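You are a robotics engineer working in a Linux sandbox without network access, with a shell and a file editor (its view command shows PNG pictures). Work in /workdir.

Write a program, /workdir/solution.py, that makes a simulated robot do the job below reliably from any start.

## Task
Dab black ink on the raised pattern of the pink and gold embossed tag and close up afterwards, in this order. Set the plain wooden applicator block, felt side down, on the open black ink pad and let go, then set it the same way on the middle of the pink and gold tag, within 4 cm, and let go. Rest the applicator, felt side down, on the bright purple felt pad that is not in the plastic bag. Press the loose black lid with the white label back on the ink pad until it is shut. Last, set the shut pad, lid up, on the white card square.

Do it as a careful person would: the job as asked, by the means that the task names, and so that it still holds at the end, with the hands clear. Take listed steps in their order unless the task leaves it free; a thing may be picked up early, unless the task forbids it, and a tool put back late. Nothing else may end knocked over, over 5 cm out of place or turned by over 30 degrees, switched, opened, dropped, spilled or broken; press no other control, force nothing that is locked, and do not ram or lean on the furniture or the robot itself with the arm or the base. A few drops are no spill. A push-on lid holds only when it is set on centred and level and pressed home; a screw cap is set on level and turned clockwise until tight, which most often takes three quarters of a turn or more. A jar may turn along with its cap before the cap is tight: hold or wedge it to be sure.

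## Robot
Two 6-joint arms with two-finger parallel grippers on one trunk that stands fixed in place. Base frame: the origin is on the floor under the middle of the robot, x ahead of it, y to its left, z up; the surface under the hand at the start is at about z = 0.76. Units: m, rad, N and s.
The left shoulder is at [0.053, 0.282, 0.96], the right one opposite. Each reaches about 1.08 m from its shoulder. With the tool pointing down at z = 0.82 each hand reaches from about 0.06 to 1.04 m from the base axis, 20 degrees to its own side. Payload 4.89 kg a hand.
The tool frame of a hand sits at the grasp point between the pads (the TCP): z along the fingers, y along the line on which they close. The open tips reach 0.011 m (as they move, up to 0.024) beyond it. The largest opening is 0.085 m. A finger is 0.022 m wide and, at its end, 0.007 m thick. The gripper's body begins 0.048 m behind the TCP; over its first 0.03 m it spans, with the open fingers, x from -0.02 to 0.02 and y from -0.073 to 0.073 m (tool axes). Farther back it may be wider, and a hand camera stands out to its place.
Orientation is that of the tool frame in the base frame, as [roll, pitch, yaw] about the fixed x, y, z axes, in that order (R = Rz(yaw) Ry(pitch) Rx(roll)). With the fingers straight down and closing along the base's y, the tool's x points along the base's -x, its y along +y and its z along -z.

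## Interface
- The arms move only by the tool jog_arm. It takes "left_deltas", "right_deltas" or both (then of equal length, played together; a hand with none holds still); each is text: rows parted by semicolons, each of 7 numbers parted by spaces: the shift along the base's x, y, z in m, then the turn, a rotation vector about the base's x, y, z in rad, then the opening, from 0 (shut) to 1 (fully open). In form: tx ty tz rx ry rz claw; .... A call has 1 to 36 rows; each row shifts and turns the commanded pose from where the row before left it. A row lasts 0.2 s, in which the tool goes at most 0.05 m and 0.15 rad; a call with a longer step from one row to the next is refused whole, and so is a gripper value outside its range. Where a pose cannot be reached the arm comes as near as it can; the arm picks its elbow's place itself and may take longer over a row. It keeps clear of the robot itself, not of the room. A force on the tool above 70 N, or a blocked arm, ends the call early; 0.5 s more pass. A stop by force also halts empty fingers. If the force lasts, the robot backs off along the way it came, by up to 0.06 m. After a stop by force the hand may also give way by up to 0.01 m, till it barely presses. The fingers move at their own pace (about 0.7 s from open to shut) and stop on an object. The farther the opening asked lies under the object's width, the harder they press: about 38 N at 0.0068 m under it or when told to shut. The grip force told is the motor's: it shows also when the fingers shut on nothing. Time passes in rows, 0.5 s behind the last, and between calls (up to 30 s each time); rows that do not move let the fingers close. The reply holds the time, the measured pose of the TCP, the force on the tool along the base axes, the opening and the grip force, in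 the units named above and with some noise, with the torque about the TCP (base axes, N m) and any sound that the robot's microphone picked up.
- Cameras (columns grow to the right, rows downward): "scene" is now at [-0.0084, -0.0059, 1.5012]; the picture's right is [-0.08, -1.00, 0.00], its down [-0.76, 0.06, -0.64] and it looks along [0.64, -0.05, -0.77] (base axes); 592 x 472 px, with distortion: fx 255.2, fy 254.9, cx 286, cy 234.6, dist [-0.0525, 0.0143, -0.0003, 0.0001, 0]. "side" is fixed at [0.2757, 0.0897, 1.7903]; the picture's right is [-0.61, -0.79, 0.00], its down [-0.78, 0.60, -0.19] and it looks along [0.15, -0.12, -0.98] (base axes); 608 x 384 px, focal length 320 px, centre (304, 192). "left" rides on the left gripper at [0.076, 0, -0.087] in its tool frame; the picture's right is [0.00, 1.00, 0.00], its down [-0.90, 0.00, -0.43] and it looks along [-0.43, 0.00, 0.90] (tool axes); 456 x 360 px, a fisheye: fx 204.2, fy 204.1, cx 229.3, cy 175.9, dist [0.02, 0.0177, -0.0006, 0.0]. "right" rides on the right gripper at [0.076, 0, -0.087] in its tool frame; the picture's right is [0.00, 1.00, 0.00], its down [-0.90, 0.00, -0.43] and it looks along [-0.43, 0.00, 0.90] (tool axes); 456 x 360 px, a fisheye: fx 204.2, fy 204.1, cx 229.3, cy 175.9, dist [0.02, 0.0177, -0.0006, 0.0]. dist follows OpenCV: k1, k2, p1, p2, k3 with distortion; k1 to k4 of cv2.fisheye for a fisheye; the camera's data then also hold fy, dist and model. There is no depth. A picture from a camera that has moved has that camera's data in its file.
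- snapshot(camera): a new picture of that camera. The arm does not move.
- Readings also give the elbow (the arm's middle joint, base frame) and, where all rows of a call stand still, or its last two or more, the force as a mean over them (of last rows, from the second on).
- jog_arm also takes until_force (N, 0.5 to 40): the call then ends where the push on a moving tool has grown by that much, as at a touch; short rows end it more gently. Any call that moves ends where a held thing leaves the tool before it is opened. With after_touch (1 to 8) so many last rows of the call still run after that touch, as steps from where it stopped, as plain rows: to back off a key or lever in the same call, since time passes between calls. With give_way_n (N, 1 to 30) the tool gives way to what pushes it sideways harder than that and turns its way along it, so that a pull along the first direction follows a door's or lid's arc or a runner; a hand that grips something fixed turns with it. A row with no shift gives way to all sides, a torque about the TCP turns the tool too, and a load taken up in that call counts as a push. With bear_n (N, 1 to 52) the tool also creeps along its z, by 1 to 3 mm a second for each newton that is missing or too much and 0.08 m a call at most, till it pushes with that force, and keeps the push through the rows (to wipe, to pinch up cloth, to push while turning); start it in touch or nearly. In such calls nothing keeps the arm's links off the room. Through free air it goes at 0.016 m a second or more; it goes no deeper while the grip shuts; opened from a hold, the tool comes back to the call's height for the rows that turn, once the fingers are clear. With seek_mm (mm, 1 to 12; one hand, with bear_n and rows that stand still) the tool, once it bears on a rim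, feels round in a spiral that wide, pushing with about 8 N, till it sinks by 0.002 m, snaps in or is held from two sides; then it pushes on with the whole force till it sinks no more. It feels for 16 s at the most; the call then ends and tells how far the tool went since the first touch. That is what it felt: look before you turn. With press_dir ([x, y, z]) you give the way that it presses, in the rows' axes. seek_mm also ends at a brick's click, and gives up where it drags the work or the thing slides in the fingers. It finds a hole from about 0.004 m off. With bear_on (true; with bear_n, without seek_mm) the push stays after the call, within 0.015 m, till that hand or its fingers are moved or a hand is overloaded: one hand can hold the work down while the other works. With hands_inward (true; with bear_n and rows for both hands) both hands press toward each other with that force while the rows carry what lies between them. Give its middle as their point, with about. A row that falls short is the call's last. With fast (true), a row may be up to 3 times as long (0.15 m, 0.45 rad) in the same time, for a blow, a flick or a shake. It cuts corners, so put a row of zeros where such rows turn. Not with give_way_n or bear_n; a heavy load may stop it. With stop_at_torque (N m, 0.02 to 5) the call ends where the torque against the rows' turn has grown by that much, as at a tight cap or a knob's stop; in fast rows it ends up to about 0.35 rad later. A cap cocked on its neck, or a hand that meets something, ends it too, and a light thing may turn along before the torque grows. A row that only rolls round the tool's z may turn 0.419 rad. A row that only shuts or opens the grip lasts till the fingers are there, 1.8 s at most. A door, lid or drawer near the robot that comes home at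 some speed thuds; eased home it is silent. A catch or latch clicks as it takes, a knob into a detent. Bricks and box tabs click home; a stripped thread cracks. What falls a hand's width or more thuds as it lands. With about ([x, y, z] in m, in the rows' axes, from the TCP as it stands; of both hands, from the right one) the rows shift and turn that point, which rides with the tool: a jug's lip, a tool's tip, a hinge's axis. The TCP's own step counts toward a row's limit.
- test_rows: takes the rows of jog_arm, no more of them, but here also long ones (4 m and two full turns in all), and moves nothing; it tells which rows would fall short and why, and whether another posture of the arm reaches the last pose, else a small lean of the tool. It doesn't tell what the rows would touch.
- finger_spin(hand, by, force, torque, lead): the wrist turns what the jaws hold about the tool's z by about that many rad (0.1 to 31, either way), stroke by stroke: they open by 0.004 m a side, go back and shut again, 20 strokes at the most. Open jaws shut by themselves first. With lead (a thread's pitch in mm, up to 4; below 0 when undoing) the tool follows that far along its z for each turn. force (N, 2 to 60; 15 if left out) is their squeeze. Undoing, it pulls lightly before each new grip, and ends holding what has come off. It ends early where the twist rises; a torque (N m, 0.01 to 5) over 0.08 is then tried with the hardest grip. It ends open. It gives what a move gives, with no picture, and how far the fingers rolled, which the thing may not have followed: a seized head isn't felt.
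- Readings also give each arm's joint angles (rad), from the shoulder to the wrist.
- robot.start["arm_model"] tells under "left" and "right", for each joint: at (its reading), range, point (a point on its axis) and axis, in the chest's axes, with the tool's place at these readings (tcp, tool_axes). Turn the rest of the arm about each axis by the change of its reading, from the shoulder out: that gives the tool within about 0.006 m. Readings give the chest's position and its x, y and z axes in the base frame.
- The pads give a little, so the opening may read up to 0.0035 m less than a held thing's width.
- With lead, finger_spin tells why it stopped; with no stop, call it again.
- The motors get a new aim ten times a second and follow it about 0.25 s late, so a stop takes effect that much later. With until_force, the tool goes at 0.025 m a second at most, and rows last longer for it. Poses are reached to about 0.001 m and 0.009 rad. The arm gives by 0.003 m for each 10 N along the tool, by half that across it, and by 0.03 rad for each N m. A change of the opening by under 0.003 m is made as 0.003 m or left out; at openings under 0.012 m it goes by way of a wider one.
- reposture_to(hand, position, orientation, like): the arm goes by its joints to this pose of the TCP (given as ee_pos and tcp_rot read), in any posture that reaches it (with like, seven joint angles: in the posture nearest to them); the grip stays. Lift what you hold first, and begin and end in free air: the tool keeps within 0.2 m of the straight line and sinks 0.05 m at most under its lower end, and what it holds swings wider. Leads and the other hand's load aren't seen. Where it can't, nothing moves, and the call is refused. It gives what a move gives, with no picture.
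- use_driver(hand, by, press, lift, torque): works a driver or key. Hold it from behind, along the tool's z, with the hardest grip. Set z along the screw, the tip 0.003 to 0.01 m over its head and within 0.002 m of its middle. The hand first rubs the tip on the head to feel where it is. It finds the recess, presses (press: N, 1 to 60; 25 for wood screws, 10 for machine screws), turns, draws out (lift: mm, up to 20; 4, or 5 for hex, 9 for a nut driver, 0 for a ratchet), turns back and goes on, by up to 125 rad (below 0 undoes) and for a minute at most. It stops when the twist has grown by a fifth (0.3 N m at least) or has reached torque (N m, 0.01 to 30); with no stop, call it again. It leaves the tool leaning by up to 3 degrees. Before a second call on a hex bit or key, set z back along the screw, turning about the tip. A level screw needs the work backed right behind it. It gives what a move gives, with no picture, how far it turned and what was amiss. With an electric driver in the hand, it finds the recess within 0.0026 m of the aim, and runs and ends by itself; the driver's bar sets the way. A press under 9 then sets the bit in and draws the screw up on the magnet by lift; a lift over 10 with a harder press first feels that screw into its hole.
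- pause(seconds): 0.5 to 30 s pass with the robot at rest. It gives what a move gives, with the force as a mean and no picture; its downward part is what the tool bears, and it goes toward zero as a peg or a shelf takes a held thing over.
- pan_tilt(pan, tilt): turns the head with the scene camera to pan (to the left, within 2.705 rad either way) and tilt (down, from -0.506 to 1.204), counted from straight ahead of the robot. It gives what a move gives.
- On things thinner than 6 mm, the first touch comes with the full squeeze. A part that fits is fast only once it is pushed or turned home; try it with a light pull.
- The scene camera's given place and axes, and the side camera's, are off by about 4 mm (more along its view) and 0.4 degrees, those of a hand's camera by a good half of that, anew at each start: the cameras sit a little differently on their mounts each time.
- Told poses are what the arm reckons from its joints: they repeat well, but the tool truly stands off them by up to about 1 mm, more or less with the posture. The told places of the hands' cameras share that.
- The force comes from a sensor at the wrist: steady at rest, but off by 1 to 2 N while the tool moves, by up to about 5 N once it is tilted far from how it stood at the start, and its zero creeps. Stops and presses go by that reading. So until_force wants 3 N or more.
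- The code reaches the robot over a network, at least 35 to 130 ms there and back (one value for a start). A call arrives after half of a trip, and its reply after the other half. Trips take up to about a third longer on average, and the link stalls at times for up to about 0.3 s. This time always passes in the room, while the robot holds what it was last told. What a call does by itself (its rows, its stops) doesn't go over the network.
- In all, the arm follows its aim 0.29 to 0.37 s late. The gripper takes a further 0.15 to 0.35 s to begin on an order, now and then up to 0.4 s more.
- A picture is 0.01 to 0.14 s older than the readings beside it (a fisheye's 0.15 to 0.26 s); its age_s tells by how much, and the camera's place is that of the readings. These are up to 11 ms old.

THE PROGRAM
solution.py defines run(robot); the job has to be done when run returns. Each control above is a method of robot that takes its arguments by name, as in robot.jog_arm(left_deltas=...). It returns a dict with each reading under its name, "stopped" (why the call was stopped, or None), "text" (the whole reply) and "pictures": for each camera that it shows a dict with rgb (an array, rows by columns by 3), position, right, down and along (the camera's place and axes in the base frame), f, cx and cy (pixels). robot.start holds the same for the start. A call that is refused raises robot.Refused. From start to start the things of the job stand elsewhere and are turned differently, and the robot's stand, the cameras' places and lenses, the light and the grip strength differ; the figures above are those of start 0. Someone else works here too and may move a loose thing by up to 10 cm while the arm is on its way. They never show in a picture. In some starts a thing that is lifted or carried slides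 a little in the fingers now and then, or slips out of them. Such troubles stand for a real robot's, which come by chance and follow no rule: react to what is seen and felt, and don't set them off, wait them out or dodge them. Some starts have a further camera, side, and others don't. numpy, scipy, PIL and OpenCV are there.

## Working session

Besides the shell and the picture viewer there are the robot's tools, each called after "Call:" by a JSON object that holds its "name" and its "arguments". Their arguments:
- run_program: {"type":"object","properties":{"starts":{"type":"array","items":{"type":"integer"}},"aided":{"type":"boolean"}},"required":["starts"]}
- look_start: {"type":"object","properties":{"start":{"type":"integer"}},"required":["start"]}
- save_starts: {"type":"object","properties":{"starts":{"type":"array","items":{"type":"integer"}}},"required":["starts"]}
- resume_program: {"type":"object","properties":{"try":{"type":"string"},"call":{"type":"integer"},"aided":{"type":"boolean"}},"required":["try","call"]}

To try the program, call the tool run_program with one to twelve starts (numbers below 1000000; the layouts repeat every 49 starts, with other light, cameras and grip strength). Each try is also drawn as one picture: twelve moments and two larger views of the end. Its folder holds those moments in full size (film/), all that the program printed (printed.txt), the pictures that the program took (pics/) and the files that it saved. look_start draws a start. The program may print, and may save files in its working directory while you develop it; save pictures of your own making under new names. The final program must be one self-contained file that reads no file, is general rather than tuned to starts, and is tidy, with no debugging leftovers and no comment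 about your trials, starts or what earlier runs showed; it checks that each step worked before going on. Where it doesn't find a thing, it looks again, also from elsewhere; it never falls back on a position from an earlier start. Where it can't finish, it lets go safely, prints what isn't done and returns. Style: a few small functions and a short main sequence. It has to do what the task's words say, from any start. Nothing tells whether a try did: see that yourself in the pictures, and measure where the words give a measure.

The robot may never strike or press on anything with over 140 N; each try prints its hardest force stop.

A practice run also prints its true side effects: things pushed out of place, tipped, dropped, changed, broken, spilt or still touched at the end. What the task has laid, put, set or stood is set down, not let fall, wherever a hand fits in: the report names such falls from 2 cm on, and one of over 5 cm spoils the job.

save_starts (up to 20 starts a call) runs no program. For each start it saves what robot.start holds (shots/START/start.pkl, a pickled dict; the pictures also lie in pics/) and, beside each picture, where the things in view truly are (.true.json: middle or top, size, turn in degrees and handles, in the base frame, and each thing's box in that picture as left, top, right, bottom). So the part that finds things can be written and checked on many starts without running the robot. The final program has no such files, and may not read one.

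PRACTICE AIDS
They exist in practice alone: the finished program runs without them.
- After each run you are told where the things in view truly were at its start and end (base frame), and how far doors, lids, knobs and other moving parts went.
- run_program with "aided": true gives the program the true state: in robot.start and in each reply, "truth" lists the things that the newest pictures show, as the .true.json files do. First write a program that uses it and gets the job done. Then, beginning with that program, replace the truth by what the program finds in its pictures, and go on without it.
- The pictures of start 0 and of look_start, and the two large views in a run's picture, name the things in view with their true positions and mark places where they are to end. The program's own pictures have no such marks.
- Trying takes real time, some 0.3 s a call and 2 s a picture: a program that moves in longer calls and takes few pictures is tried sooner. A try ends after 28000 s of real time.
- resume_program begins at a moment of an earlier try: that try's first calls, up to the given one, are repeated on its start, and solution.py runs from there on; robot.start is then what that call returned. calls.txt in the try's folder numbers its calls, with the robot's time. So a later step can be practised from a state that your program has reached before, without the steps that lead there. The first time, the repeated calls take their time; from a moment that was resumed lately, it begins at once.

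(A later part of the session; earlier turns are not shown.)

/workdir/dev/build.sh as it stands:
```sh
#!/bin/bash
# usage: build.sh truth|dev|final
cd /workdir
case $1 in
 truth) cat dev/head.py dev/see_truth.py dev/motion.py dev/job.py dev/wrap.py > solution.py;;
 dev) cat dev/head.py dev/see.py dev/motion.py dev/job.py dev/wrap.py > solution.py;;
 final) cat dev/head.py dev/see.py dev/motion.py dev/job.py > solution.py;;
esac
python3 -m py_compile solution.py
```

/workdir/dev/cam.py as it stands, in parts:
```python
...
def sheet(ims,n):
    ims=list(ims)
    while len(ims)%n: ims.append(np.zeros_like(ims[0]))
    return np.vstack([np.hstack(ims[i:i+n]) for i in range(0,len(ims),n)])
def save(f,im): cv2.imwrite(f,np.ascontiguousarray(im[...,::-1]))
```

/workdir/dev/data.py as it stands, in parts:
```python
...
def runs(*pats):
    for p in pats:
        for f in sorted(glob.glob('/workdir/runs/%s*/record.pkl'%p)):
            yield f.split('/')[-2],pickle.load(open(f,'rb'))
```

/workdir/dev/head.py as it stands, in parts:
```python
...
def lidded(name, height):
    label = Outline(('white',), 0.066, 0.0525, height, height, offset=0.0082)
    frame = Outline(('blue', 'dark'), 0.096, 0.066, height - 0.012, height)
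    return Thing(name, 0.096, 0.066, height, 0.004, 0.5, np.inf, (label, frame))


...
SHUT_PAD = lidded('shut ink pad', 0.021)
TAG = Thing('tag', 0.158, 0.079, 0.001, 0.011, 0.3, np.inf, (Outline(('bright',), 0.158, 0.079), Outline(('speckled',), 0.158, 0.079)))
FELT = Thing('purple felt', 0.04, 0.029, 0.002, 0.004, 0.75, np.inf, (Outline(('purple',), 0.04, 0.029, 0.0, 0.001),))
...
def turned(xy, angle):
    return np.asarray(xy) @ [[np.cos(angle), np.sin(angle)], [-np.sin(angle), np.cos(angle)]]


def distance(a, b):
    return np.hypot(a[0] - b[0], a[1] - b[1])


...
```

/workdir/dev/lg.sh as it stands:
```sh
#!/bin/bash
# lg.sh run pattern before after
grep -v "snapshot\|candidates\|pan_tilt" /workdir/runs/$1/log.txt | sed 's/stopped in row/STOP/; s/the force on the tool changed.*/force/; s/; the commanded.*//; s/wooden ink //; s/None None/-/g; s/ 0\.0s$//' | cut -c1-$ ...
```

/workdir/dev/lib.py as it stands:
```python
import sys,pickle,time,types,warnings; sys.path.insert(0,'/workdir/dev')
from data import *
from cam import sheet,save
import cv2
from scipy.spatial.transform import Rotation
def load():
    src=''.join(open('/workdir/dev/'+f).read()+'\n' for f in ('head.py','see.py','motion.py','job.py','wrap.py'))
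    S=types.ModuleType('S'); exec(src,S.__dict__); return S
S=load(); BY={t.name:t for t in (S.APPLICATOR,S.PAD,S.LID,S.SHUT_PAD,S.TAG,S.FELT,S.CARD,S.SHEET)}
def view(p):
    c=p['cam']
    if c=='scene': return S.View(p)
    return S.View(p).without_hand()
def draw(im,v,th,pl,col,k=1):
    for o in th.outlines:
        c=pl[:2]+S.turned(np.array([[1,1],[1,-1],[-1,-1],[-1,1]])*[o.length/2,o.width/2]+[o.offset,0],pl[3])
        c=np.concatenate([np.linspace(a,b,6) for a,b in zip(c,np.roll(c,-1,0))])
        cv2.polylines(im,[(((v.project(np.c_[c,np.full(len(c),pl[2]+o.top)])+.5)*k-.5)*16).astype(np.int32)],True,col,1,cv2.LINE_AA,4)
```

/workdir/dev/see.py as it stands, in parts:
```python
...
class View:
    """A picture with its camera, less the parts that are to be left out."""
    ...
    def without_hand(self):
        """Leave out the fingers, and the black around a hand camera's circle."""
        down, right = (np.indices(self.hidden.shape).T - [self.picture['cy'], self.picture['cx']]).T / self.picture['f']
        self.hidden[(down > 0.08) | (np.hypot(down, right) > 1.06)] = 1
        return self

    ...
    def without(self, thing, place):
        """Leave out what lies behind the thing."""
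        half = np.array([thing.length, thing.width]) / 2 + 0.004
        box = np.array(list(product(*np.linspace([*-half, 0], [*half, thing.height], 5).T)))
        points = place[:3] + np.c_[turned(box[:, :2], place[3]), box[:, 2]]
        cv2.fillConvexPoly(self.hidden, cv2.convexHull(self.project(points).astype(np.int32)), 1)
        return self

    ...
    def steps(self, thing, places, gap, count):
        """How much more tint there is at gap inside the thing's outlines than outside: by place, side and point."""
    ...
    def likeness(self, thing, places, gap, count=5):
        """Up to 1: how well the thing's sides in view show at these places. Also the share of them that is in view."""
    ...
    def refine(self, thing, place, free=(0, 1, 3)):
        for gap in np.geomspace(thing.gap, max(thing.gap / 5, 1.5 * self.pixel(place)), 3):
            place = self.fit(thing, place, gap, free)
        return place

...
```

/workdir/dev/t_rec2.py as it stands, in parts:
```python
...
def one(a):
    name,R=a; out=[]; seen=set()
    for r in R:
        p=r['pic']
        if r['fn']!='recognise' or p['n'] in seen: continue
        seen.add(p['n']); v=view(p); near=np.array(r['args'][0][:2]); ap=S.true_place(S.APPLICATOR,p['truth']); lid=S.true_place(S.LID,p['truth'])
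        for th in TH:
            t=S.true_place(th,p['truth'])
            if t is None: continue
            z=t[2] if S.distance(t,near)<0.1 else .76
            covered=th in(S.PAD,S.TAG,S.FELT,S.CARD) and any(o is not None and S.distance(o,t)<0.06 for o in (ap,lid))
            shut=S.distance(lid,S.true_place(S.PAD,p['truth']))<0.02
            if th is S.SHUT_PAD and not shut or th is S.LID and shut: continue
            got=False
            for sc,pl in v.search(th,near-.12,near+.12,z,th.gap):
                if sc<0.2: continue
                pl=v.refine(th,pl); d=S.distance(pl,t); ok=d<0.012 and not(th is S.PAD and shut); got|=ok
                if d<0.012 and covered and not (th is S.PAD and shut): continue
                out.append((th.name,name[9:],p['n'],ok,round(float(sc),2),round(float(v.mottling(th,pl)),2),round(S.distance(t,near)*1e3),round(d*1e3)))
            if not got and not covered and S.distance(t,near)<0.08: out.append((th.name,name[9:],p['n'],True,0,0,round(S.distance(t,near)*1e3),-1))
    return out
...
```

```bash
cd /workdir/dev; sed -i "s/height, 0.004, 0.5, np.inf/height, 0.004, 0.62, np.inf/" head.py; time python3 t_rec2.py "tag" 021 023 2>&1 | tail
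```

```text
tag 21 0.3 inf 
  weak true 100:64(0.20 m0.44 n53 d5) 100:34(0.30 m0.50 n11 d4) 61:33(0.31 m0.41 n0 d5) 66:24(0.31 m0.44 n0 d6) 100:66(0.38 m0.43 n64 d2) 
  mottled true 100:34(0.52 m0.50 n11 d4) 100:34(0.30 m0.50 n11 d4) 
  false plain 71:30(0.28 m0.51 n467 d495) 75:24(0.24 m0.30 n0 d43) 66:24(0.23 m0.39 n0 d53) 71:186(0.23 m0.31 n106 d70) 90:33(0.22 m0.38 n0 d84) 
  false strong 
real	0m49.621s
user	1m11.918s
sys	0m1.021s
```

```bash
cd /workdir/dev; for r in 177 185 157 164 173 186; do echo $r; grep "purple felt\| 25 t " ../runs/024_start$r/log.txt | grep -v "candidates\|END\|MOVED"| cut -c1-150 | head -7; done
```

```text
177
   recognise purple felt [0.9133, 0.0708, 0.76, 2.2369] true [0.916, 0.074, 0.76, -0.842] err 4.2 mm -3.6 deg 0.1s
   PLAN applicator purple felt left 0.036 [ 0.49   0.308  0.794 -0.155  0.18 ] [ 0.912  0.073  0.795 -0.905  0.18 ] 3.14 None 1.3s
   PLAN applicator purple felt left 0.036 [ 0.489  0.308  0.794 -0.165  0.18 ] [ 0.912  0.073  0.795 -0.905  0.18 ] 3.14 None 0.0s
   confirm purple felt [0.9138, 0.0708, 0.76, 2.2369] true [0.916, 0.074, 0.76, -0.842] err 3.9 mm -3.6 deg 0.0s
   recognise purple felt None true [0.916, 0.075, 0.76, -0.876]  0.2s
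138 r 35 25 t 331.9 [0.6317, -0.2578, 0.7828] [-61.    0.1] [-0.7, -1.0, 0.6] 0.066 heard: snap stopped in row 29 (right hand): the force on the tool 
185
   recognise purple felt [0.8699, 0.1215, 0.76, 2.2441] true [0.866, 0.124, 0.76, -0.842] err 4.7 mm -3.2 deg 0.1s
   PLAN applicator purple felt left 0.036 [ 0.341  0.23   0.792 -0.347  0.   ] [ 0.87   0.121  0.793 -0.898  0.   ] 0.0 None 1.3s
   PLAN applicator purple felt left 0.036 [ 0.341  0.23   0.792 -0.344  0.   ] [ 0.87   0.121  0.793 -0.898  0.   ] 0.0 None 0.0s
   confirm purple felt [0.8698, 0.1195, 0.76, 2.2441] true [0.866, 0.124, 0.76, -0.842] err 5.9 mm -3.2 deg 0.0s
   recognise purple felt None true [0.866, 0.124, 0.76, -0.896]  0.2s
157
   recognise purple felt [0.9192, 0.1235, 0.76, 2.2381] true [0.916, 0.124, 0.76, -0.842] err 3.2 mm -3.5 deg 0.1s
   PLAN applicator purple felt left 0.056 [0.494 0.368 0.79  0.02  0.09 ] [0.918 0.123 0.791 0.667 0.09 ] 0.0 None 1.5s
   PLAN applicator purple felt left 0.056 [0.494 0.368 0.79  0.021 0.09 ] [0.918 0.123 0.791 0.667 0.09 ] 0.0 None 0.0s
   confirm purple felt [0.9157, 0.1239, 0.76, 2.2381] true [0.916, 0.124, 0.76, -0.842] err 0.3 mm -3.5 deg 0.0s
   recognise purple felt None true [0.917, 0.124, 0.76, -0.822]  0.2s
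164
   recognise purple felt [0.8652, 0.0765, 0.76, 2.2463] true [0.866, 0.074, 0.76, -0.842] err 2.6 mm -3.1 deg 0.1s
   PLAN applicator purple felt left 0.036 [ 0.368  0.162  0.792 -0.501  0.   ] [ 0.865  0.076  0.793 -0.895  0.   ] 0.0 None 1.3s
   PLAN applicator purple felt left 0.036 [ 0.369  0.162  0.792 -0.503  0.   ] [ 0.865  0.076  0.793 -0.895  0.   ] 0.0 None 0.0s
   confirm purple felt [0.8663, 0.0765, 0.76, 2.2463] true [0.866, 0.074, 0.76, -0.842] err 2.6 mm -3.1 deg 0.0s
   recognise purple felt None true [0.866, 0.074, 0.76, -0.804]  0.2s
143 l 35 25 t 329.7 [0.5651, -0.1732, 0.7881] [-59.5  -0.1] [0.2, 0.6, 2.1] 0.0661 heard: snap stopped in row 22 (left hand): the force on the tool ch
173
   recognise purple felt [0.9188, 0.1213, 0.76, 2.2489] true [0.916, 0.124, 0.76, -0.842] err 3.9 mm -2.9 deg 0.1s
   PLAN applicator purple felt left 0.036 [ 0.503  0.288  0.793 -0.181  0.09 ] [ 0.918  0.122  0.794 -0.893  0.09 ] 0.0 None 1.4s
   PLAN applicator purple felt left 0.036 [ 0.504  0.288  0.793 -0.184  0.09 ] [ 0.918  0.122  0.794 -0.893  0.09 ] 3.14 None 0.0s
   confirm purple felt [0.9181, 0.1203, 0.76, 2.2489] true [0.916, 0.124, 0.76, -0.842] err 4.3 mm -2.9 deg 0.0s
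   recognise purple felt None true [0.916, 0.124, 0.76, -0.859]  0.2s
102 l 35 25 t 245.2 [0.6866, -0.2171, 0.7843] [-80.6   0.3] [0.4, -0.1, 1.3] 0.0661 heard: snap stopped in row 31 (left hand): the force on the tool c
186
   recognise purple felt [0.9186, 0.0737, 0.76, 2.2343] true [0.916, 0.074, 0.76, -0.842] err 2.6 mm -3.7 deg 0.1s
   PLAN applicator purple felt left 0.036 [ 0.532  0.356  0.794 -0.143  0.18 ] [ 0.917  0.076  0.795 -0.907  0.18 ] 0.0 None 1.4s
   PLAN applicator purple felt left 0.036 [ 0.532  0.356  0.794 -0.134  0.18 ] [ 0.917  0.076  0.795 -0.907  0.18 ] 0.0 None 0.0s
   confirm purple felt [0.9182, 0.072, 0.76, 2.2343] true [0.916, 0.074, 0.76, -0.842] err 3.0 mm -3.7 deg 0.0s
   recognise purple felt None true [0.916, 0.074, 0.76, -0.842]  0.2s
```

```bash
cd /workdir/dev; cat > t_bias.py <<'E'
from lib import *
import collections
np.set_printoptions(suppress=True,linewidth=160,precision=1)
X=collections.defaultdict(list)
for name,R in runs(*sys.argv[1:]):
    for r in R:
        if r['fn'] not in('recognise','confirm') or r['out'] is None or r['true'] is None: continue
        p=r['pic']; h=np.arctan2(p['along'][1],p['along'][0]); e=(r['out']-r['true'])[:2]*1e3
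        if np.hypot(*e)<12: X[r['fn'],r['thing']].append(np.r_[S.turned(e,-h),e])
for k,v in sorted(X.items()): print(k,len(v),'hand/base mean',np.mean(v,0),'std',np.std(v,0))
E
python3 t_bias.py 023 024; sed -i 's/                if d<0.012 and covered and not (th is S.PAD and shut): continue/                if d<0.012 and (dup or covered and not (th is S.PAD and shut)): continue/; s/ok=d<0.012 and not(th is S.PAD and shut); got|=ok/ok=d<0.012 and not(th is S.PAD and shut); dup=got; got|=ok/' t_rec2.py; python3 t_rec2.py "tag" 021 023 2>&1 | tail -5; W=150 ./lg.sh 024_start177 "PLAN applicator purple" 3 9 | tail -14
```

```text
('confirm', 'card') 6 hand/base mean [-0.9 -0.9 -0.6 -1.1] std [2.3 1.9 1.9 2.4]
('confirm', 'ink pad') 15 hand/base mean [ 0.7 -0.6  0.3 -0.6] std [3.1 2.  2.5 2.9]
('confirm', 'purple felt') 9 hand/base mean [ 2.2 -0.2  1.2 -1.9] std [2.3 1.7 1.7 2.3]
('confirm', 'tag') 9 hand/base mean [-0.1 -0.1  0.4 -0. ] std [3.  2.  2.2 2.8]
('recognise', 'applicator') 66 hand/base mean [-0.2 -0.6 -0.1 -0.4] std [2.6 2.  2.3 2.4]
('recognise', 'card') 7 hand/base mean [-0.  -0.6  0.3 -0.6] std [1.7 1.8 1.2 2.2]
('recognise', 'ink pad') 38 hand/base mean [-1.1 -0.4 -0.6 -0.8] std [1.8 1.3 1.6 1.8]
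('recognise', 'lid') 16 hand/base mean [-0.1 -0.5  0.8 -0.6] std [2.  2.  1.4 2.3]
('recognise', 'purple felt') 9 hand/base mean [ 1.8 -0.7  1.4 -1.2] std [2.2 2.2 2.2 2.1]
('recognise', 'shut ink pad') 29 hand/base mean [ 0.3 -0.2  0.5  0.2] std [1.8 2.3 1.1 2.7]
('recognise', 'tag') 18 hand/base mean [-0.2 -0.3  0.   0. ] std [2.5 2.  1.9 2.6]
tag 15 0.3 inf 
  weak true 100:66(0.38 m0.43 n64 d2) 88:25(0.46 m0.19 n0 d3) 128:25(0.50 m0.30 n0 d2) 87:31(0.52 m0.47 n0 d0) 100:34(0.52 m0.50 n11 d4) 
  mottled true 100:34(0.52 m0.50 n11 d4) 87:31(0.52 m0.47 n0 d0) 
  false plain 71:30(0.28 m0.51 n467 d495) 75:24(0.24 m0.30 n0 d43) 66:24(0.23 m0.39 n0 d53) 71:186(0.23 m0.31 n106 d70) 90:33(0.22 m0.38 n0 d84) 
  false strong 
   recognise purple felt [0.9133, 0.0708, 0.76, 2.2369] true [0.916, 0.074, 0.76, -0.842] err 4.2 mm -3.6 deg 0.1s
   PLAN applicator purple felt left 0.036 [ 0.49   0.308  0.794 -0.155  0.18 ] [ 0.912  0.073  0.795 -0.905  0.18 ] 3.14 None 1.3s
41 l 14  t 95.4 [0.512, 0.3045, 0.8796] [-8.9  0.3] [0.5, -0.2, 0.1] 0.0853
   recognise applicator [0.4918, 0.3076, 0.761, -0.1645] true [0.497, 0.311, 0.761, -0.157] err 6.3 mm -0.4 deg 0.1s
   PLAN applicator purple felt left 0.036 [ 0.489  0.308  0.794 -0.165  0.18 ] [ 0.912  0.073  0.795 -0.905  0.18 ] 3.14 None
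43 l 5  t 97.9 [0.4885, 0.3081, 0.8242] [-9.5 10.3] [-0.4, 0.2, -0.2] 0.05
44 l 6 5 t 99.8 [0.489, 0.3079, 0.7937] [-9.5 10.3] [-0.2, 0.1, -0.1] 0.05
45 l 1  t 101.8 [0.4889, 0.3079, 0.7936] [-9.5 10.3] [-0.1, 0.3, -0.2] 0.036
   MOVED applicator [0.497, 0.311, 0.774] -9.0 -> [0.496, 0.307, 0.774] -10.0 0 None
46 l 23  t 107.3 [0.9271, 0.0532, 0.8277] [-51.8  10.3] [-0.9, -0.3, -0.7] 0.036
   MOVED applicator [0.496, 0.307, 0.774] -10.0 -> [0.932, 0.048, 0.808] -52.0 0 None
   confirm purple felt [0.9138, 0.0708, 0.76, 2.2369] true [0.916, 0.074, 0.76, -0.842] err 3.9 mm -3.6 deg
48 l 2  t 108.5 [0.9121, 0.0732, 0.828] [-51.8  10.3] [-0.4, -0.4, -1.0] 0.036
   MOVED applicator [0.932, 0.048, 0.808] -52.0 -> [0.917, 0.068, 0.809] -52.0 0 None
```

```bash
cd /workdir/dev; sed -i "s/0.001, 0.011, 0.3, np.inf/0.001, 0.011, 0.35, np.inf/" head.py; cat > t_gone.py <<'E'
from lib import *
import collections
np.set_printoptions(suppress=True,linewidth=160,precision=2)
rng=np.random.default_rng(0); T=collections.defaultdict(list); F=collections.defaultdict(list)
for name,R in runs(*sys.argv[1:]):
    for r in R:
        if r['fn']!='confirm' or 'behind' not in r['kw'] or r['thing']=='lid': continue
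        th=BY[r['thing']]; b=r['kw']['behind']; v=S.View(r['pic']).without_hand().without(BY[b[0]],b[1]); pl=r['args'][0]
        def sc(q):
            f=v.refine(th,q,free=(0,1)); l,s=v.likeness(th,f[None],th.gap,12); return l[0],s[0],S.distance(f,q)
        T[th.name].append(sc(pl))
        for _ in range(6):
            a=rng.uniform(0,6.3); l,s,d=sc(pl+np.r_[rng.uniform(.03,.1)*np.array([np.cos(a),np.sin(a)]),0,0])
            if s>0.15 and d<0.015: F[th.name].append(l)
for k in T: print(k,len(T[k]),'true lik',np.sort(np.array(T[k])[:,0])[:4],'share',np.sort(np.array(T[k])[:,1])[:2],'moved',len(F[k]),np.sort(F[k])[::-1][:6])
E
python3 t_gone.py 023 024; ./build.sh dev
```

```text
ink pad 15 true lik [0.24 0.26 0.68 0.79] share [0.33 0.38] moved 37 [0.34 0.23 0.22 0.2  0.19 0.17]
tag 9 true lik [0.34 0.53 0.6  0.65] share [0.52 0.58] moved 12 [0.49 0.49 0.3  0.05 0.02 0.01]
purple felt 9 true lik [0.91 0.91 0.92 0.92] share [0.54 0.54] moved 28 [0.14 0.13 0.12 0.12 0.11 0.07]
card 6 true lik [0.92 0.96 0.96 0.97] share [0.38 0.38] moved 6 [ 0.1   0.08  0.05  0.03 -0.05 -0.05]
```

```bash
cd /workdir/dev; cat > v_conf.py <<'E'
from lib import *
warnings.simplefilter('ignore')
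np.set_printoptions(suppress=True,linewidth=160,precision=2)
ims=[]
for name,R in runs(*sys.argv[3:]):
    for r in R:
        if r['fn']!='confirm' or 'behind' not in r['kw'] or r['thing']!=sys.argv[1]: continue
        th=BY[r['thing']]; b=r['kw']['behind']; v=S.View(r['pic']).without_hand().without(BY[b[0]],b[1]); pl=r['args'][0]
        f=v.refine(th,pl,free=(0,1)); l,s=v.likeness(th,f[None],th.gap,12)
        if l[0]<float(sys.argv[2]):
            print(name,r['pic']['n'],b[0],l,s,np.nanmean(np.tanh(v.steps(th,f[None],th.gap,12))[0],axis=1),(f-pl)*1e3)
            im=cv2.resize(r['pic']['rgb'],None,fx=2,fy=2,interpolation=cv2.INTER_CUBIC); im=(255*(im/255)**.7).astype(np.uint8); draw(im,v,th,f,(255,0,0),2); ims.append(im[100:500,200:700])
if ims: save('a.png',sheet(ims,3))
E
python3 v_conf.py "ink pad" 0.8 023 024
```

```text
024_start173 16 applicator [0.24] [0.71] [  nan  0.84  0.85 -0.07] [-0.64  4.79  0.    0.  ]
024_start177 17 applicator [0.26] [1.] [0.45 0.31 0.69 0.13] [-5.09 -5.61  0.    0.  ]
024_start185 17 applicator [0.68] [0.71] [0.56 0.9  0.98  nan] [1.89 3.65 0.   0.  ]
024_start186 19 applicator [0.79] [0.67] [0.97 0.69  nan 0.97] [ 4.1  -2.19  0.    0.  ]
```

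View /workdir/dev/a.png

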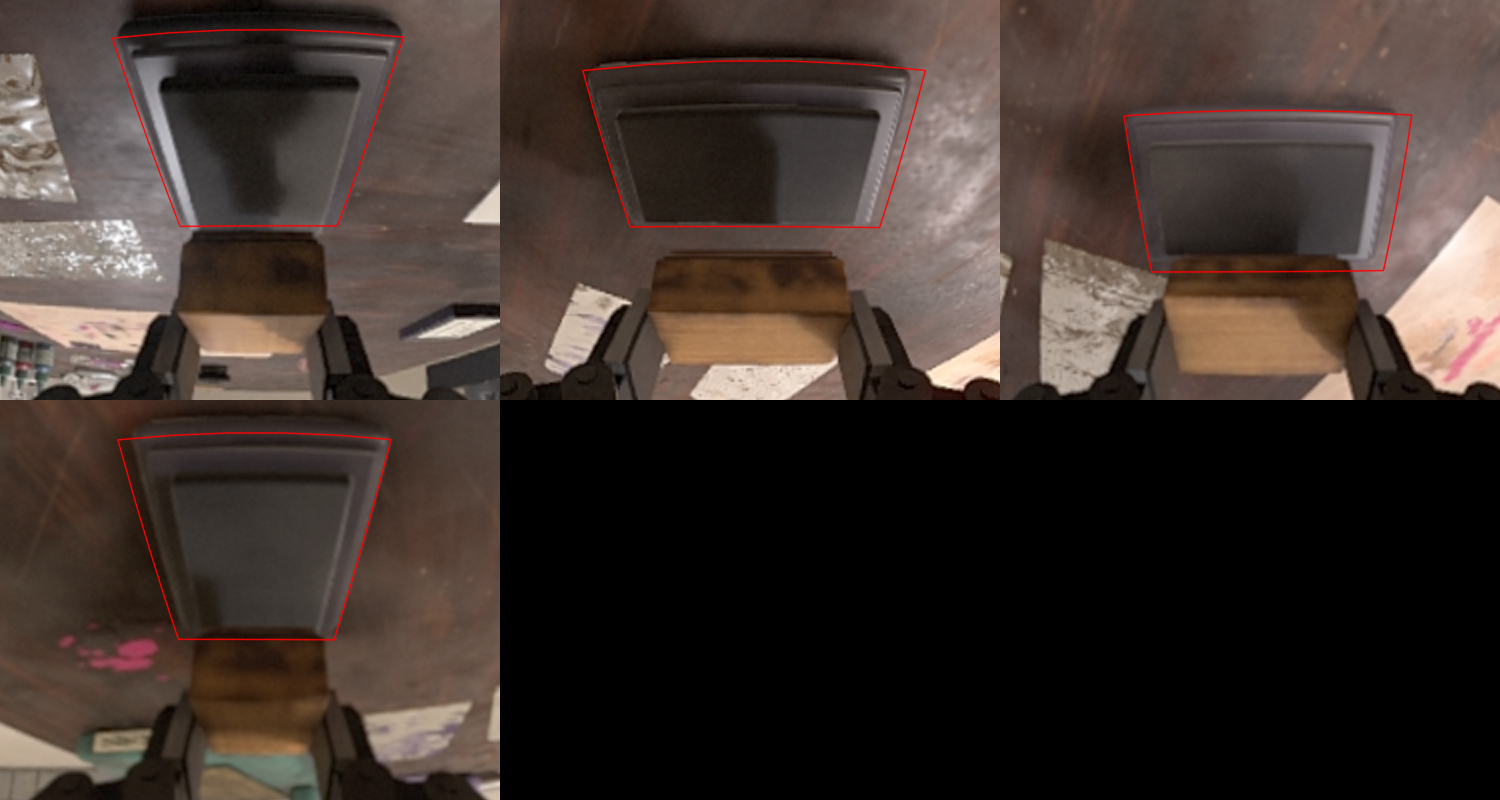

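Call:
{"name": "run_program", "arguments": {"starts": [147,148,150,151,153,154,155,158], "aided": true}}

```text
start 147: the program ran to its end; ended at 231 s after 99 calls; force stops 0; side effects: none; picture: runs/025_start147/film.png
truly, at the start (base frame, m): wooden ink applicator middle [0.812, 0.012, 0.773], turned 178.0 degrees; black ink pad middle [0.627, -0.2, 0.768], turned 170.0 degrees; inked embossed tag middle [0.319, 0.15, 0.761], turned 138.0 degrees; purple felt pad middle [0.866, 0.124, 0.761], its own corners [[0.841, 0.131, 0.761], [0.866, 0.103, 0.761], [0.886, 0.113, 0.761], [0.868, 0.147, 0.761]], 100% lying open; white mount board square middle [0.389, -0.217, 0.761], turned -55.0 degrees; fluted lid middle [0.621, 0.339, 0.78], turned -120.0 degrees; embossing powder jar middle [0.621, 0.339, 0.771], turned -120.0 degrees; lamp head middle [0.735, 0.398, 1.303], turned to -0.0 degrees (shut -30.0, open 30.0); green felt pad middle [0.744, 0.335, 0.77], its own corners [[0.723, 0.345, 0.766], [0.739, 0.313, 0.771], [0.764, 0.323, 0.774], [0.751, 0.357, 0.77]], 100% lying open; tan felt pad middle [0.74, 0.337, 0.767], its own corners [[0.722, 0.353, 0.763], [0.734, 0.316, 0.768], [0.757, 0.323, 0.771], [0.749, 0.359, 0.766]], 100% lying open; clean felt pad middle [0.752, 0.329, 0.767], its own corners [[0.742, 0.343, 0.764], [0.739, 0.314, 0.766], [0.762, 0.314, 0.769], [0.767, 0.344, 0.769]], 100% lying open; press lever middle [0.818, -0.385, 0.997], turned to -0.0 degrees (shut 0.0, open 80.0); clean felt pad middle [0.745, 0.327, 0.763], its own corners [[0.735, 0.348, 0.762], [0.721, 0.326, 0.764], [0.755, 0.307, 0.765], [0.77, 0.328, 0.762]], 100% lying open; foil tape roll middle [0.706, 0.397, 0.768], turned -90.0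 degrees; speckled grey felt pad middle [0.776, 0.245, 0.762], its own corners [[0.753, 0.261, 0.761], [0.754, 0.232, 0.762], [0.798, 0.23, 0.762], [0.798, 0.258, 0.761]], 100% lying open; magenta felt pad middle [0.757, 0.359, 0.765], its own corners [[0.748, 0.372, 0.762], [0.735, 0.352, 0.762], [0.767, 0.344, 0.767], [0.779, 0.367, 0.768]], 100% lying open
truly, at the end (base frame, m): wooden ink applicator middle [0.87, 0.123, 0.776], turned 128.0 degrees; black ink pad middle [0.386, -0.215, 0.77], turned -145.0 degrees; inked embossed tag middle [0.319, 0.15, 0.761], turned 138.0 degrees; purple felt pad middle [0.866, 0.123, 0.761], its own corners [[0.841, 0.13, 0.761], [0.866, 0.102, 0.761], [0.885, 0.112, 0.761], [0.867, 0.146, 0.761]], 100% lying open; white mount board square middle [0.389, -0.217, 0.761], turned -55.0 degrees; ink pad lid middle [0.386, -0.215, 0.777], turned -145.0 degrees; fluted lid middle [0.621, 0.339, 0.78], turned -120.0 degrees; embossing powder jar middle [0.621, 0.339, 0.771], turned -120.0 degrees; foil tape roll middle [0.706, 0.397, 0.768], turned -90.0 degrees
truly, parts that move: lamp head turns from -30 (shut) to 30 (open) degrees: -0 at the start, -0 to -0 on the way, -0 at the end; press lever turns from 0 (shut) to 80 (open) degrees: -0 at the start, -0 to -0 on the way, -0 at the end; upper die slides from 0 (shut) to 38 (open) mm: -0 at the start, -0 to -0 on the way, -0 at the end; heat tool switch slides from 0 (shut) to 10 (open) mm: 0 at the start, 0 to 0 on the way, 0 at the end

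start 148: the program ran to its end; ended at 196 s after 92 calls; force stops 0; side effects: none; picture: runs/025_start148/film.png
truly, at the start (base frame, m): wooden ink applicator middle [0.937, 0.068, 0.773], turned 156.0 degrees; black ink pad middle [0.572, -0.227, 0.768], turned -23.0 degrees; inked embossed tag middle [0.352, 0.228, 0.761], turned -79.0 degrees; purple felt pad middle [0.866, 0.124, 0.761], its own corners [[0.841, 0.131, 0.761], [0.866, 0.103, 0.761], [0.886, 0.113, 0.761], [0.868, 0.147, 0.761]], 100% lying open; white mount board square middle [0.318, -0.231, 0.761], turned -133.0 degrees; press lever middle [0.818, -0.385, 0.997], turned to -0.0 degrees (shut 0.0, open 80.0); upper die middle [0.762, -0.385, 0.848], slid to -0.0 (shut 0.0, open 0.038); embossing press middle [0.77, -0.385, 0.837], turned -90.0 degrees; smooth foil tag middle [0.78, -0.211, 0.761], turned -94.0 degrees; stained craft sheet middle [0.698, 0.125, 0.76], its own corners [[0.552, 0.226, 0.76], [0.566, 0.006, 0.76], [0.844, 0.024, 0.76], [0.83, 0.244, 0.76]], 100% lying open; fluted lid middle [0.621, 0.339, 0.78], turned -120.0 degrees; embossed silver tag middle [0.755, -0.099, 0.761], turned -82.0 degrees; speckled grey felt pad middle [0.776, 0.245, 0.762], its own corners [[0.753, 0.261, 0.761], [0.754, 0.232, 0.762], [0.798, 0.23, 0.762], [0.798, 0.258, 0.761]], 100% lying open; black felt pad middle [0.794, 0.208, 0.762], its own corners [[0.775, 0.223, 0.762], [0.775, 0.195, 0.762], [0.811, 0.192, 0.762], [0.817, 0.222, 0.762]], 100% lying open; green felt pad middle [0.744, 0.335, 0.77], its own corners [[0.723, 0.345, 0.766], [0.739, 0.313, 0.771], [0.764, 0.323, 0.774], [0.751, 0.357, 0.77]], 100% lying open; tan felt pad middle [0.74, 0.337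, 0.767], its own corners [[0.722, 0.353, 0.763], [0.734, 0.316, 0.768], [0.757, 0.323, 0.771], [0.749, 0.359, 0.766]], 100% lying open
truly, at the end (base frame, m): wooden ink applicator middle [0.867, 0.12, 0.776], turned 129.0 degrees; black ink pad middle [0.317, -0.232, 0.77], turned 47.0 degrees; inked embossed tag middle [0.352, 0.228, 0.761], turned -79.0 degrees; purple felt pad middle [0.866, 0.124, 0.762], its own corners [[0.841, 0.132, 0.761], [0.865, 0.103, 0.761], [0.885, 0.113, 0.761], [0.868, 0.147, 0.761]], 100% lying open; white mount board square middle [0.318, -0.231, 0.761], turned -133.0 degrees; ink pad lid middle [0.317, -0.232, 0.777], turned -133.0 degrees; fluted lid middle [0.621, 0.339, 0.78], turned -120.0 degrees; embossing powder jar middle [0.621, 0.339, 0.771], turned -120.0 degrees; foil tape roll middle [0.706, 0.397, 0.768], turned -90.0 degrees; upper die middle [0.762, -0.385, 0.848], slid to -0.0 (shut 0.0, open 0.038)
truly, parts that move: press lever turns from 0 (shut) to 80 (open) degrees: -0 at the start, -0 to -0 on the way, -0 at the end; upper die slides from 0 (shut) to 38 (open) mm: -0 at the start, -0 to -0 on the way, -0 at the end; heat tool switch slides from 0 (shut) to 10 (open) mm: 0 at the start, 0 to 0 on the way, 0 at the end

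start 150: the program ran to its end; ended at 292 s after 123 calls; force stops 0; side effects: none; picture: runs/025_start150/film.png
truly, at the start (base frame, m): wooden ink applicator middle [0.722, 0.247, 0.773], turned -29.0 degrees; black ink pad middle [0.559, -0.065, 0.768], turned -94.0 degrees; inked embossed tag middle [0.411, 0.383, 0.761], turned -142.0 degrees; purple felt pad middle [0.916, 0.124, 0.761], its own corners [[0.891, 0.131, 0.761], [0.916, 0.103, 0.761], [0.936, 0.113, 0.761], [0.918, 0.147, 0.761]], 100% lying open; white mount board square middle [0.469, -0.35, 0.761], turned -52.0 degrees; fluted lid middle [0.671, 0.339, 0.78], turned -120.0 degrees; embossing powder jar middle [0.671, 0.339, 0.771], turned -120.0 degrees; foil tape roll middle [0.756, 0.397, 0.768], turned -90.0 degrees; green felt pad middle [0.794, 0.335, 0.77], its own corners [[0.772, 0.346, 0.766], [0.789, 0.313, 0.771], [0.813, 0.323, 0.774], [0.8, 0.357, 0.77]], 100% lying open; tan felt pad middle [0.79, 0.337, 0.767], its own corners [[0.772, 0.353, 0.763], [0.784, 0.316, 0.768], [0.807, 0.323, 0.771], [0.799, 0.359, 0.766]], 100% lying open; clean felt pad middle [0.795, 0.327, 0.763], its own corners [[0.785, 0.348, 0.762], [0.771, 0.326, 0.764], [0.805, 0.307, 0.765], [0.82, 0.328, 0.762]], 100% lying open; magenta felt pad middle [0.807, 0.359, 0.765], its own corners [[0.798, 0.373, 0.762], [0.785, 0.352, 0.762], [0.817, 0.344, 0.767], [0.829, 0.367, 0.768]], 100% lying open; clear plastic bag middle [0.843, 0.361, 0.766]; pink felt pad middle [0.836, 0.359, 0.762], its own corners [[0.814, 0.368, 0.762], [0.819, 0.343, 0.762], [0.857, 0.35, 0.762], [0.854, 0.376, 0.763]], 100% lying open; violet felt pad middle [0.844, 0.341, 0.767], its own corners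 [[0.823, 0.356, 0.77], [0.82, 0.326, 0.767], [0.865, 0.325, 0.765], [0.868, 0.357, 0.768]], 100% lying open; speckled grey felt pad middle [0.826, 0.245, 0.762], its own corners [[0.803, 0.261, 0.761], [0.804, 0.232, 0.762], [0.848, 0.23, 0.762], [0.848, 0.258, 0.761]], 100% lying open
truly, at the end (base frame, m): wooden ink applicator middle [0.919, 0.122, 0.776], turned -52.0 degrees; black ink pad middle [0.472, -0.352, 0.77], turned -143.0 degrees; inked embossed tag middle [0.411, 0.383, 0.761], turned -142.0 degrees; purple felt pad middle [0.915, 0.125, 0.761], its own corners [[0.89, 0.129, 0.761], [0.918, 0.104, 0.761], [0.936, 0.116, 0.761], [0.914, 0.148, 0.761]], 100% lying open; white mount board square middle [0.469, -0.35, 0.761], turned -52.0 degrees; ink pad lid middle [0.472, -0.352, 0.777], turned -142.0 degrees; fluted lid middle [0.667, 0.343, 0.78], turned -116.0 degrees; embossing powder jar middle [0.667, 0.343, 0.771], turned -116.0 degrees
truly, parts that move: press lever turns from 0 (shut) to 80 (open) degrees: -0 at the start, -0 to -0 on the way, -0 at the end; upper die slides from 0 (shut) to 38 (open) mm: -0 at the start, -0 to -0 on the way, -0 at the end

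start 151: the program ran to its end; ended at 249 s after 111 calls; force stops 0; side effects: none; picture: runs/025_start151/film.png
truly, at the start (base frame, m): wooden ink applicator middle [0.912, 0.069, 0.773], turned 148.0 degrees; black ink pad middle [0.616, -0.168, 0.768], turned -113.0 degrees; inked embossed tag middle [0.475, 0.4, 0.761], turned 76.0 degrees; purple felt pad middle [0.866, 0.124, 0.761], its own corners [[0.841, 0.131, 0.761], [0.866, 0.103, 0.761], [0.886, 0.113, 0.761], [0.868, 0.147, 0.761]], 100% lying open; white mount board square middle [0.441, -0.333, 0.761], turned -9.0 degrees; press lever middle [0.818, -0.385, 0.997], turned to -0.0 degrees (shut 0.0, open 80.0); upper die middle [0.762, -0.385, 0.848], slid to -0.0 (shut 0.0, open 0.038); embossing press middle [0.77, -0.385, 0.837], turned -90.0 degrees; fluted lid middle [0.621, 0.339, 0.78], turned -120.0 degrees; smooth foil tag middle [0.78, -0.211, 0.761], turned -94.0 degrees; embossing powder jar middle [0.621, 0.339, 0.771], turned -120.0 degrees; embossed silver tag middle [0.755, -0.099, 0.761], turned -82.0 degrees; stained craft sheet middle [0.698, 0.125, 0.76], its own corners [[0.552, 0.226, 0.76], [0.566, 0.006, 0.76], [0.844, 0.024, 0.76], [0.83, 0.244, 0.76]], 100% lying open; ink pad lid middle [0.42, 0.0, 0.766], turned -90.0 degrees; green felt pad middle [0.744, 0.335, 0.77], its own corners [[0.723, 0.345, 0.766], [0.739, 0.313, 0.771], [0.764, 0.323, 0.774], [0.751, 0.357, 0.77]], 100% lying open; tan felt pad middle [0.74, 0.337, 0.767], its own corners [[0.722, 0.353, 0.763], [0.734, 0.316, 0.768], [0.757, 0.323, 0.771], [0.749, 0.359, 0.766]], 100% lying open
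truly, at the end (base frame, m): wooden ink applicator middle [0.866, 0.117, 0.776], turned 130.0 degrees; black ink pad middle [0.44, -0.334, 0.77], turned 170.0 degrees; inked embossed tag middle [0.475, 0.4, 0.761], turned 76.0 degrees; purple felt pad middle [0.866, 0.125, 0.761], its own corners [[0.841, 0.132, 0.761], [0.866, 0.103, 0.761], [0.886, 0.113, 0.761], [0.868, 0.147, 0.761]], 100% lying open; white mount board square middle [0.441, -0.333, 0.761], turned -9.0 degrees; ink pad lid middle [0.44, -0.334, 0.777], turned 170.0 degrees; fluted lid middle [0.621, 0.339, 0.78], turned -120.0 degrees; embossing powder jar middle [0.621, 0.339, 0.771], turned -120.0 degrees; foil tape roll middle [0.706, 0.397, 0.768], turned -90.0 degrees
truly, parts that move: press lever turns from 0 (shut) to 80 (open) degrees: -0 at the start, -0 to -0 on the way, -0 at the end; upper die slides from 0 (shut) to 38 (open) mm: -0 at the start, -0 to -0 on the way, -0 at the end; heat tool switch slides from 0 (shut) to 10 (open) mm: 0 at the start, 0 to 0 on the way, 0 at the end
Could not set the applicator on the tag: the tag has moved

start 153: the program ran to its end; ended at 369 s after 154 calls; force stops 0; side effects: none; picture: runs/025_start153/film.png
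truly, at the start (base frame, m): wooden ink applicator middle [0.637, 0.183, 0.773], turned -168.0 degrees; black ink pad middle [0.584, -0.112, 0.768], turned -140.0 degrees; inked embossed tag middle [0.489, 0.314, 0.761], turned -69.0 degrees; purple felt pad middle [0.866, 0.124, 0.761], its own corners [[0.841, 0.131, 0.761], [0.866, 0.103, 0.761], [0.886, 0.113, 0.761], [0.868, 0.147, 0.761]], 100% lying open; white mount board square middle [0.482, -0.294, 0.761], turned -110.0 degrees; press lever middle [0.818, -0.385, 0.997], turned to -0.0 degrees (shut 0.0, open 80.0); upper die middle [0.762, -0.385, 0.848], slid to -0.0 (shut 0.0, open 0.038); smooth foil tag middle [0.78, -0.211, 0.761], turned -94.0 degrees; fluted lid middle [0.621, 0.339, 0.78], turned -120.0 degrees; embossed silver tag middle [0.755, -0.099, 0.761], turned -82.0 degrees; embossing powder jar middle [0.621, 0.339, 0.771], turned -120.0 degrees; embossing press middle [0.77, -0.385, 0.837], turned -90.0 degrees; foil tape roll middle [0.706, 0.397, 0.768], turned -90.0 degrees; lamp head middle [0.735, 0.398, 1.303], turned to -0.0 degrees (shut -30.0, open 30.0); green felt pad middle [0.744, 0.335, 0.77], its own corners [[0.723, 0.345, 0.766], [0.739, 0.313, 0.771], [0.764, 0.323, 0.774], [0.751, 0.357, 0.77]], 100% lying open; tan felt pad middle [0.74, 0.337, 0.767], its own corners [[0.722, 0.353, 0.763], [0.734, 0.316, 0.768], [0.757, 0.323, 0.771], [0.749, 0.359, 0.766]], 100% lying open
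truly, at the end (base frame, m): wooden ink applicator middle [0.866, 0.124, 0.776], turned -53.0 degrees; black ink pad middle [0.561, -0.084, 0.768], turned -141.0 degrees; inked embossed tag middle [0.489, 0.314, 0.761], turned -69.0 degrees; purple felt pad middle [0.866, 0.124, 0.762], its own corners [[0.842, 0.131, 0.765], [0.866, 0.103, 0.761], [0.886, 0.113, 0.762], [0.867, 0.146, 0.765]], 100% lying open; white mount board square middle [0.482, -0.294, 0.761], turned -110.0 degrees; fluted lid middle [0.621, 0.339, 0.78], turned -120.0 degrees; embossing powder jar middle [0.621, 0.339, 0.771], turned -120.0 degrees; foil tape roll middle [0.706, 0.397, 0.768], turned -90.0 degrees
truly, parts that move: press lever turns from 0 (shut) to 80 (open) degrees: -0 at the start, -0 to -0 on the way, -0 at the end; upper die slides from 0 (shut) to 38 (open) mm: -0 at the start, -0 to -0 on the way, -0 at the end; lamp head turns from -30 (shut) to 30 (open) degrees: -0 at the start, -0 to -0 on the way, -0 at the end; heat tool switch slides from 0 (shut) to 10 (open) mm: 0 at the start, 0 to 0 on the way, 0 at the end
Could not shut the ink pad: stopped in row 11 (right hand): the held thing left the tool; the commanded pose is now the measured one
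Could not shut the ink pad: the ink pad is gone
Could not set the ink pad on the card: the grip missed the shut ink pad
Could not set the ink pad on the card: the grip missed the shut ink pad
Could not set the ink pad on the card: the grip missed the shut ink pad
Could not set the ink pad on the card: the grip missed the shut ink pad
Not done: set the ink pad on the card.

start 154: the program ran to its end; ended at 270 s after 118 calls; force stops 0; side effects: none; picture: runs/025_start154/film.png
truly, at the start (base frame, m): wooden ink applicator middle [0.638, 0.003, 0.773], turned -162.0 degrees; black ink pad middle [0.629, -0.197, 0.768], turned -33.0 degrees; inked embossed tag middle [0.392, 0.363, 0.761], turned 80.0 degrees; purple felt pad middle [0.916, 0.124, 0.761], its own corners [[0.891, 0.131, 0.761], [0.916, 0.103, 0.761], [0.936, 0.113, 0.761], [0.918, 0.147, 0.761]], 100% lying open; white mount board square middle [0.429, -0.326, 0.761], turned -84.0 degrees; fluted lid middle [0.671, 0.339, 0.78], turned -120.0 degrees; embossing powder jar middle [0.671, 0.339, 0.771], turned -120.0 degrees; upper die middle [0.812, -0.385, 0.848], slid to -0.0 (shut 0.0, open 0.038); press lever middle [0.868, -0.385, 0.997], turned to -0.0 degrees (shut 0.0, open 80.0); smooth foil tag middle [0.83, -0.211, 0.761], turned -94.0 degrees; green felt pad middle [0.794, 0.335, 0.77], its own corners [[0.773, 0.345, 0.766], [0.789, 0.313, 0.771], [0.814, 0.323, 0.774], [0.801, 0.357, 0.77]], 100% lying open; tan felt pad middle [0.79, 0.337, 0.767], its own corners [[0.772, 0.353, 0.763], [0.784, 0.316, 0.768], [0.807, 0.323, 0.771], [0.799, 0.359, 0.766]], 100% lying open; stained craft sheet middle [0.748, 0.125, 0.76], its own corners [[0.602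, 0.226, 0.76], [0.616, 0.006, 0.763], [0.894, 0.024, 0.76], [0.88, 0.244, 0.76]], 100% lying open; clean felt pad middle [0.795, 0.327, 0.763], its own corners [[0.785, 0.348, 0.762], [0.771, 0.326, 0.764], [0.805, 0.306, 0.765], [0.82, 0.328, 0.762]], 100% lying open; embossing press middle [0.82, -0.385, 0.837], turned -90.0 degrees; clean felt pad middle [0.802, 0.329, 0.767], its own corners [[0.792, 0.343, 0.764], [0.789, 0.314, 0.766], [0.812, 0.314, 0.769], [0.817, 0.344, 0.769]], 100% lying open
truly, at the end (base frame, m): wooden ink applicator middle [0.918, 0.12, 0.776], turned 129.0 degrees; black ink pad middle [0.427, -0.33, 0.77], turned 6.0 degrees; inked embossed tag middle [0.392, 0.363, 0.761], turned 80.0 degrees; purple felt pad middle [0.917, 0.125, 0.761], its own corners [[0.892, 0.132, 0.763], [0.917, 0.103, 0.761], [0.936, 0.114, 0.761], [0.917, 0.147, 0.761]], 100% lying open; white mount board square middle [0.429, -0.326, 0.761], turned -84.0 degrees; ink pad lid middle [0.427, -0.33, 0.777], turned -174.0 degrees; fluted lid middle [0.671, 0.339, 0.78], turned -120.0 degrees; embossing powder jar middle [0.671, 0.339, 0.771], turned -120.0 degrees
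truly, parts that move: upper die slides from 0 (shut) to 38 (open) mm: -0 at the start, -0 to -0 on the way, -0 at the end; press lever turns from 0 (shut) to 80 (open) degrees: -0 at the start, -0 to -0 on the way, -0 at the end; heat tool switch slides from 0 (shut) to 10 (open) mm: 0 at the start, 0 to 0 on the way, 0 at the end
Could not set the applicator on the tag: the tag has moved

start 155: the program ran to its end; ended at 228 s after 99 calls; force stops 0; side effects: none; picture: runs/025_start155/film.png
truly, at the start (base frame, m): wooden ink applicator middle [0.724, 0.075, 0.773], turned -145.0 degrees; black ink pad middle [0.636, -0.132, 0.768], turned -137.0 degrees; inked embossed tag middle [0.352, 0.225, 0.761], turned -10.0 degrees; purple felt pad middle [0.916, 0.174, 0.761], its own corners [[0.891, 0.181, 0.761], [0.916, 0.153, 0.761], [0.936, 0.163, 0.761], [0.918, 0.197, 0.761]], 100% lying open; white mount board square middle [0.362, -0.24, 0.761], turned 133.0 degrees; upper die middle [0.812, -0.335, 0.848], slid to -0.0 (shut 0.0, open 0.038); press lever middle [0.868, -0.335, 0.997], turned to -0.0 degrees (shut 0.0, open 80.0); embossing press middle [0.82, -0.335, 0.837], turned -90.0 degrees; smooth foil tag middle [0.83, -0.161, 0.761], turned -94.0 degrees; fluted lid middle [0.671, 0.389, 0.78], turned -120.0 degrees; stained craft sheet middle [0.748, 0.175, 0.76], its own corners [[0.602, 0.276, 0.76], [0.616, 0.056, 0.76], [0.894, 0.074, 0.76], [0.88, 0.294, 0.76]], 100% lying open; ink pad lid middle [0.47, 0.05, 0.766], turned -90.0 degrees; embossing powder jar middle [0.671, 0.389, 0.771], turned -120.0 degrees; embossed silver tag middle [0.805, -0.049, 0.761], turned -82.0 degrees; speckled grey felt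 pad middle [0.826, 0.295, 0.762], its own corners [[0.803, 0.311, 0.761], [0.804, 0.282, 0.762], [0.848, 0.279, 0.762], [0.848, 0.308, 0.761]], 100% lying open; green felt pad middle [0.794, 0.385, 0.77], its own corners [[0.773, 0.395, 0.766], [0.789, 0.363, 0.771], [0.814, 0.373, 0.774], [0.801, 0.407, 0.77]], 100% lying open
truly, at the end (base frame, m): wooden ink applicator middle [0.918, 0.177, 0.776], turned -50.0 degrees; black ink pad middle [0.358, -0.238, 0.77], turned -137.0 degrees; inked embossed tag middle [0.352, 0.225, 0.761], turned -10.0 degrees; purple felt pad middle [0.916, 0.174, 0.761], its own corners [[0.891, 0.181, 0.761], [0.916, 0.152, 0.761], [0.936, 0.162, 0.761], [0.918, 0.196, 0.761]], 100% lying open; white mount board square middle [0.362, -0.24, 0.761], turned 133.0 degrees; ink pad lid middle [0.358, -0.238, 0.777], turned -137.0 degrees; fluted lid middle [0.671, 0.389, 0.78], turned -120.0 degrees; embossing powder jar middle [0.671, 0.389, 0.771], turned -120.0 degrees
truly, parts that move: upper die slides from 0 (shut) to 38 (open) mm: -0 at the start, -0 to -0 on the way, -0 at the end; press lever turns from 0 (shut) to 80 (open) degrees: -0 at the start, -0 to -0 on the way, -0 at the end; heat tool switch slides from 0 (shut) to 10 (open) mm: 0 at the start, 0 to 0 on the way, 0 at the end

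start 158: the program ran to its end; ended at 230 s after 99 calls; force stops 0; side effects: none; picture: runs/025_start158/film.png
truly, at the start (base frame, m): wooden ink applicator middle [0.602, 0.141, 0.773], turned 110.0 degrees; black ink pad middle [0.679, -0.173, 0.768], turned -86.0 degrees; inked embossed tag middle [0.543, 0.426, 0.761], turned -2.0 degrees; purple felt pad middle [0.916, 0.174, 0.761], its own corners [[0.891, 0.181, 0.761], [0.916, 0.153, 0.761], [0.936, 0.163, 0.761], [0.918, 0.197, 0.761]], 100% lying open; white mount board square middle [0.378, -0.155, 0.761], turned -157.0 degrees; fluted lid middle [0.671, 0.389, 0.78], turned -120.0 degrees; embossing powder jar middle [0.671, 0.389, 0.771], turned -120.0 degrees; press lever middle [0.868, -0.335, 0.997], turned to -0.0 degrees (shut 0.0, open 80.0); stained craft sheet middle [0.748, 0.175, 0.76], its own corners [[0.602, 0.276, 0.76], [0.616, 0.056, 0.761], [0.894, 0.074, 0.76], [0.88, 0.294, 0.76]], 100% lying open; upper die middle [0.812, -0.335, 0.848], slid to -0.0 (shut 0.0, open 0.038); ink pad lid middle [0.47, 0.05, 0.766], turned -90.0 degrees; green felt pad middle [0.794, 0.385, 0.77], its own corners [[0.773, 0.395, 0.766], [0.789, 0.363, 0.771], [0.814, 0.373, 0.774], [0.801, 0.407, 0.77]], 100% lying open; tan felt pad middle [0.79, 0.387, 0.767], its own corners [[0.772, 0.403, 0.763], [0.784, 0.366, 0.768], [0.807, 0.373, 0.771], [0.799, 0.409, 0.766]], 100% lying open; clean felt pad middle [0.795, 0.377, 0.763], its own corners [[0.785, 0.398, 0.762], [0.771, 0.376, 0.764], [0.805, 0.356, 0.765], [0.82, 0.378, 0.762]], 100% lying open; foil tape roll middle [0.756, 0.447, 0.768], turned -90.0 degrees; clean felt pad middle [0.802, 0.379, 0.767],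 its own corners [[0.792, 0.393, 0.764], [0.789, 0.364, 0.766], [0.812, 0.364, 0.769], [0.817, 0.394, 0.769]], 100% lying open
truly, at the end (base frame, m): wooden ink applicator middle [0.917, 0.169, 0.776], turned 129.0 degrees; black ink pad middle [0.379, -0.157, 0.77], turned -157.0 degrees; inked embossed tag middle [0.543, 0.426, 0.761], turned -2.0 degrees; purple felt pad middle [0.916, 0.174, 0.762], its own corners [[0.892, 0.182, 0.763], [0.917, 0.153, 0.761], [0.936, 0.164, 0.761], [0.917, 0.197, 0.762]], 100% lying open; white mount board square middle [0.378, -0.155, 0.761], turned -157.0 degrees; fluted lid middle [0.671, 0.389, 0.78], turned -120.0 degrees; embossing powder jar middle [0.671, 0.389, 0.771], turned -120.0 degrees; ink pad lid middle [0.379, -0.157, 0.777], turned -157.0 degrees
truly, parts that move: press lever turns from 0 (shut) to 80 (open) degrees: -0 at the start, -0 to -0 on the way, -0 at the end; upper die slides from 0 (shut) to 38 (open) mm: -0 at the start, -0 to -0 on the way, -0 at the end; heat tool switch slides from 0 (shut) to 10 (open) mm: 0 at the start, 0 to 0 on the way, 0 at the end
```

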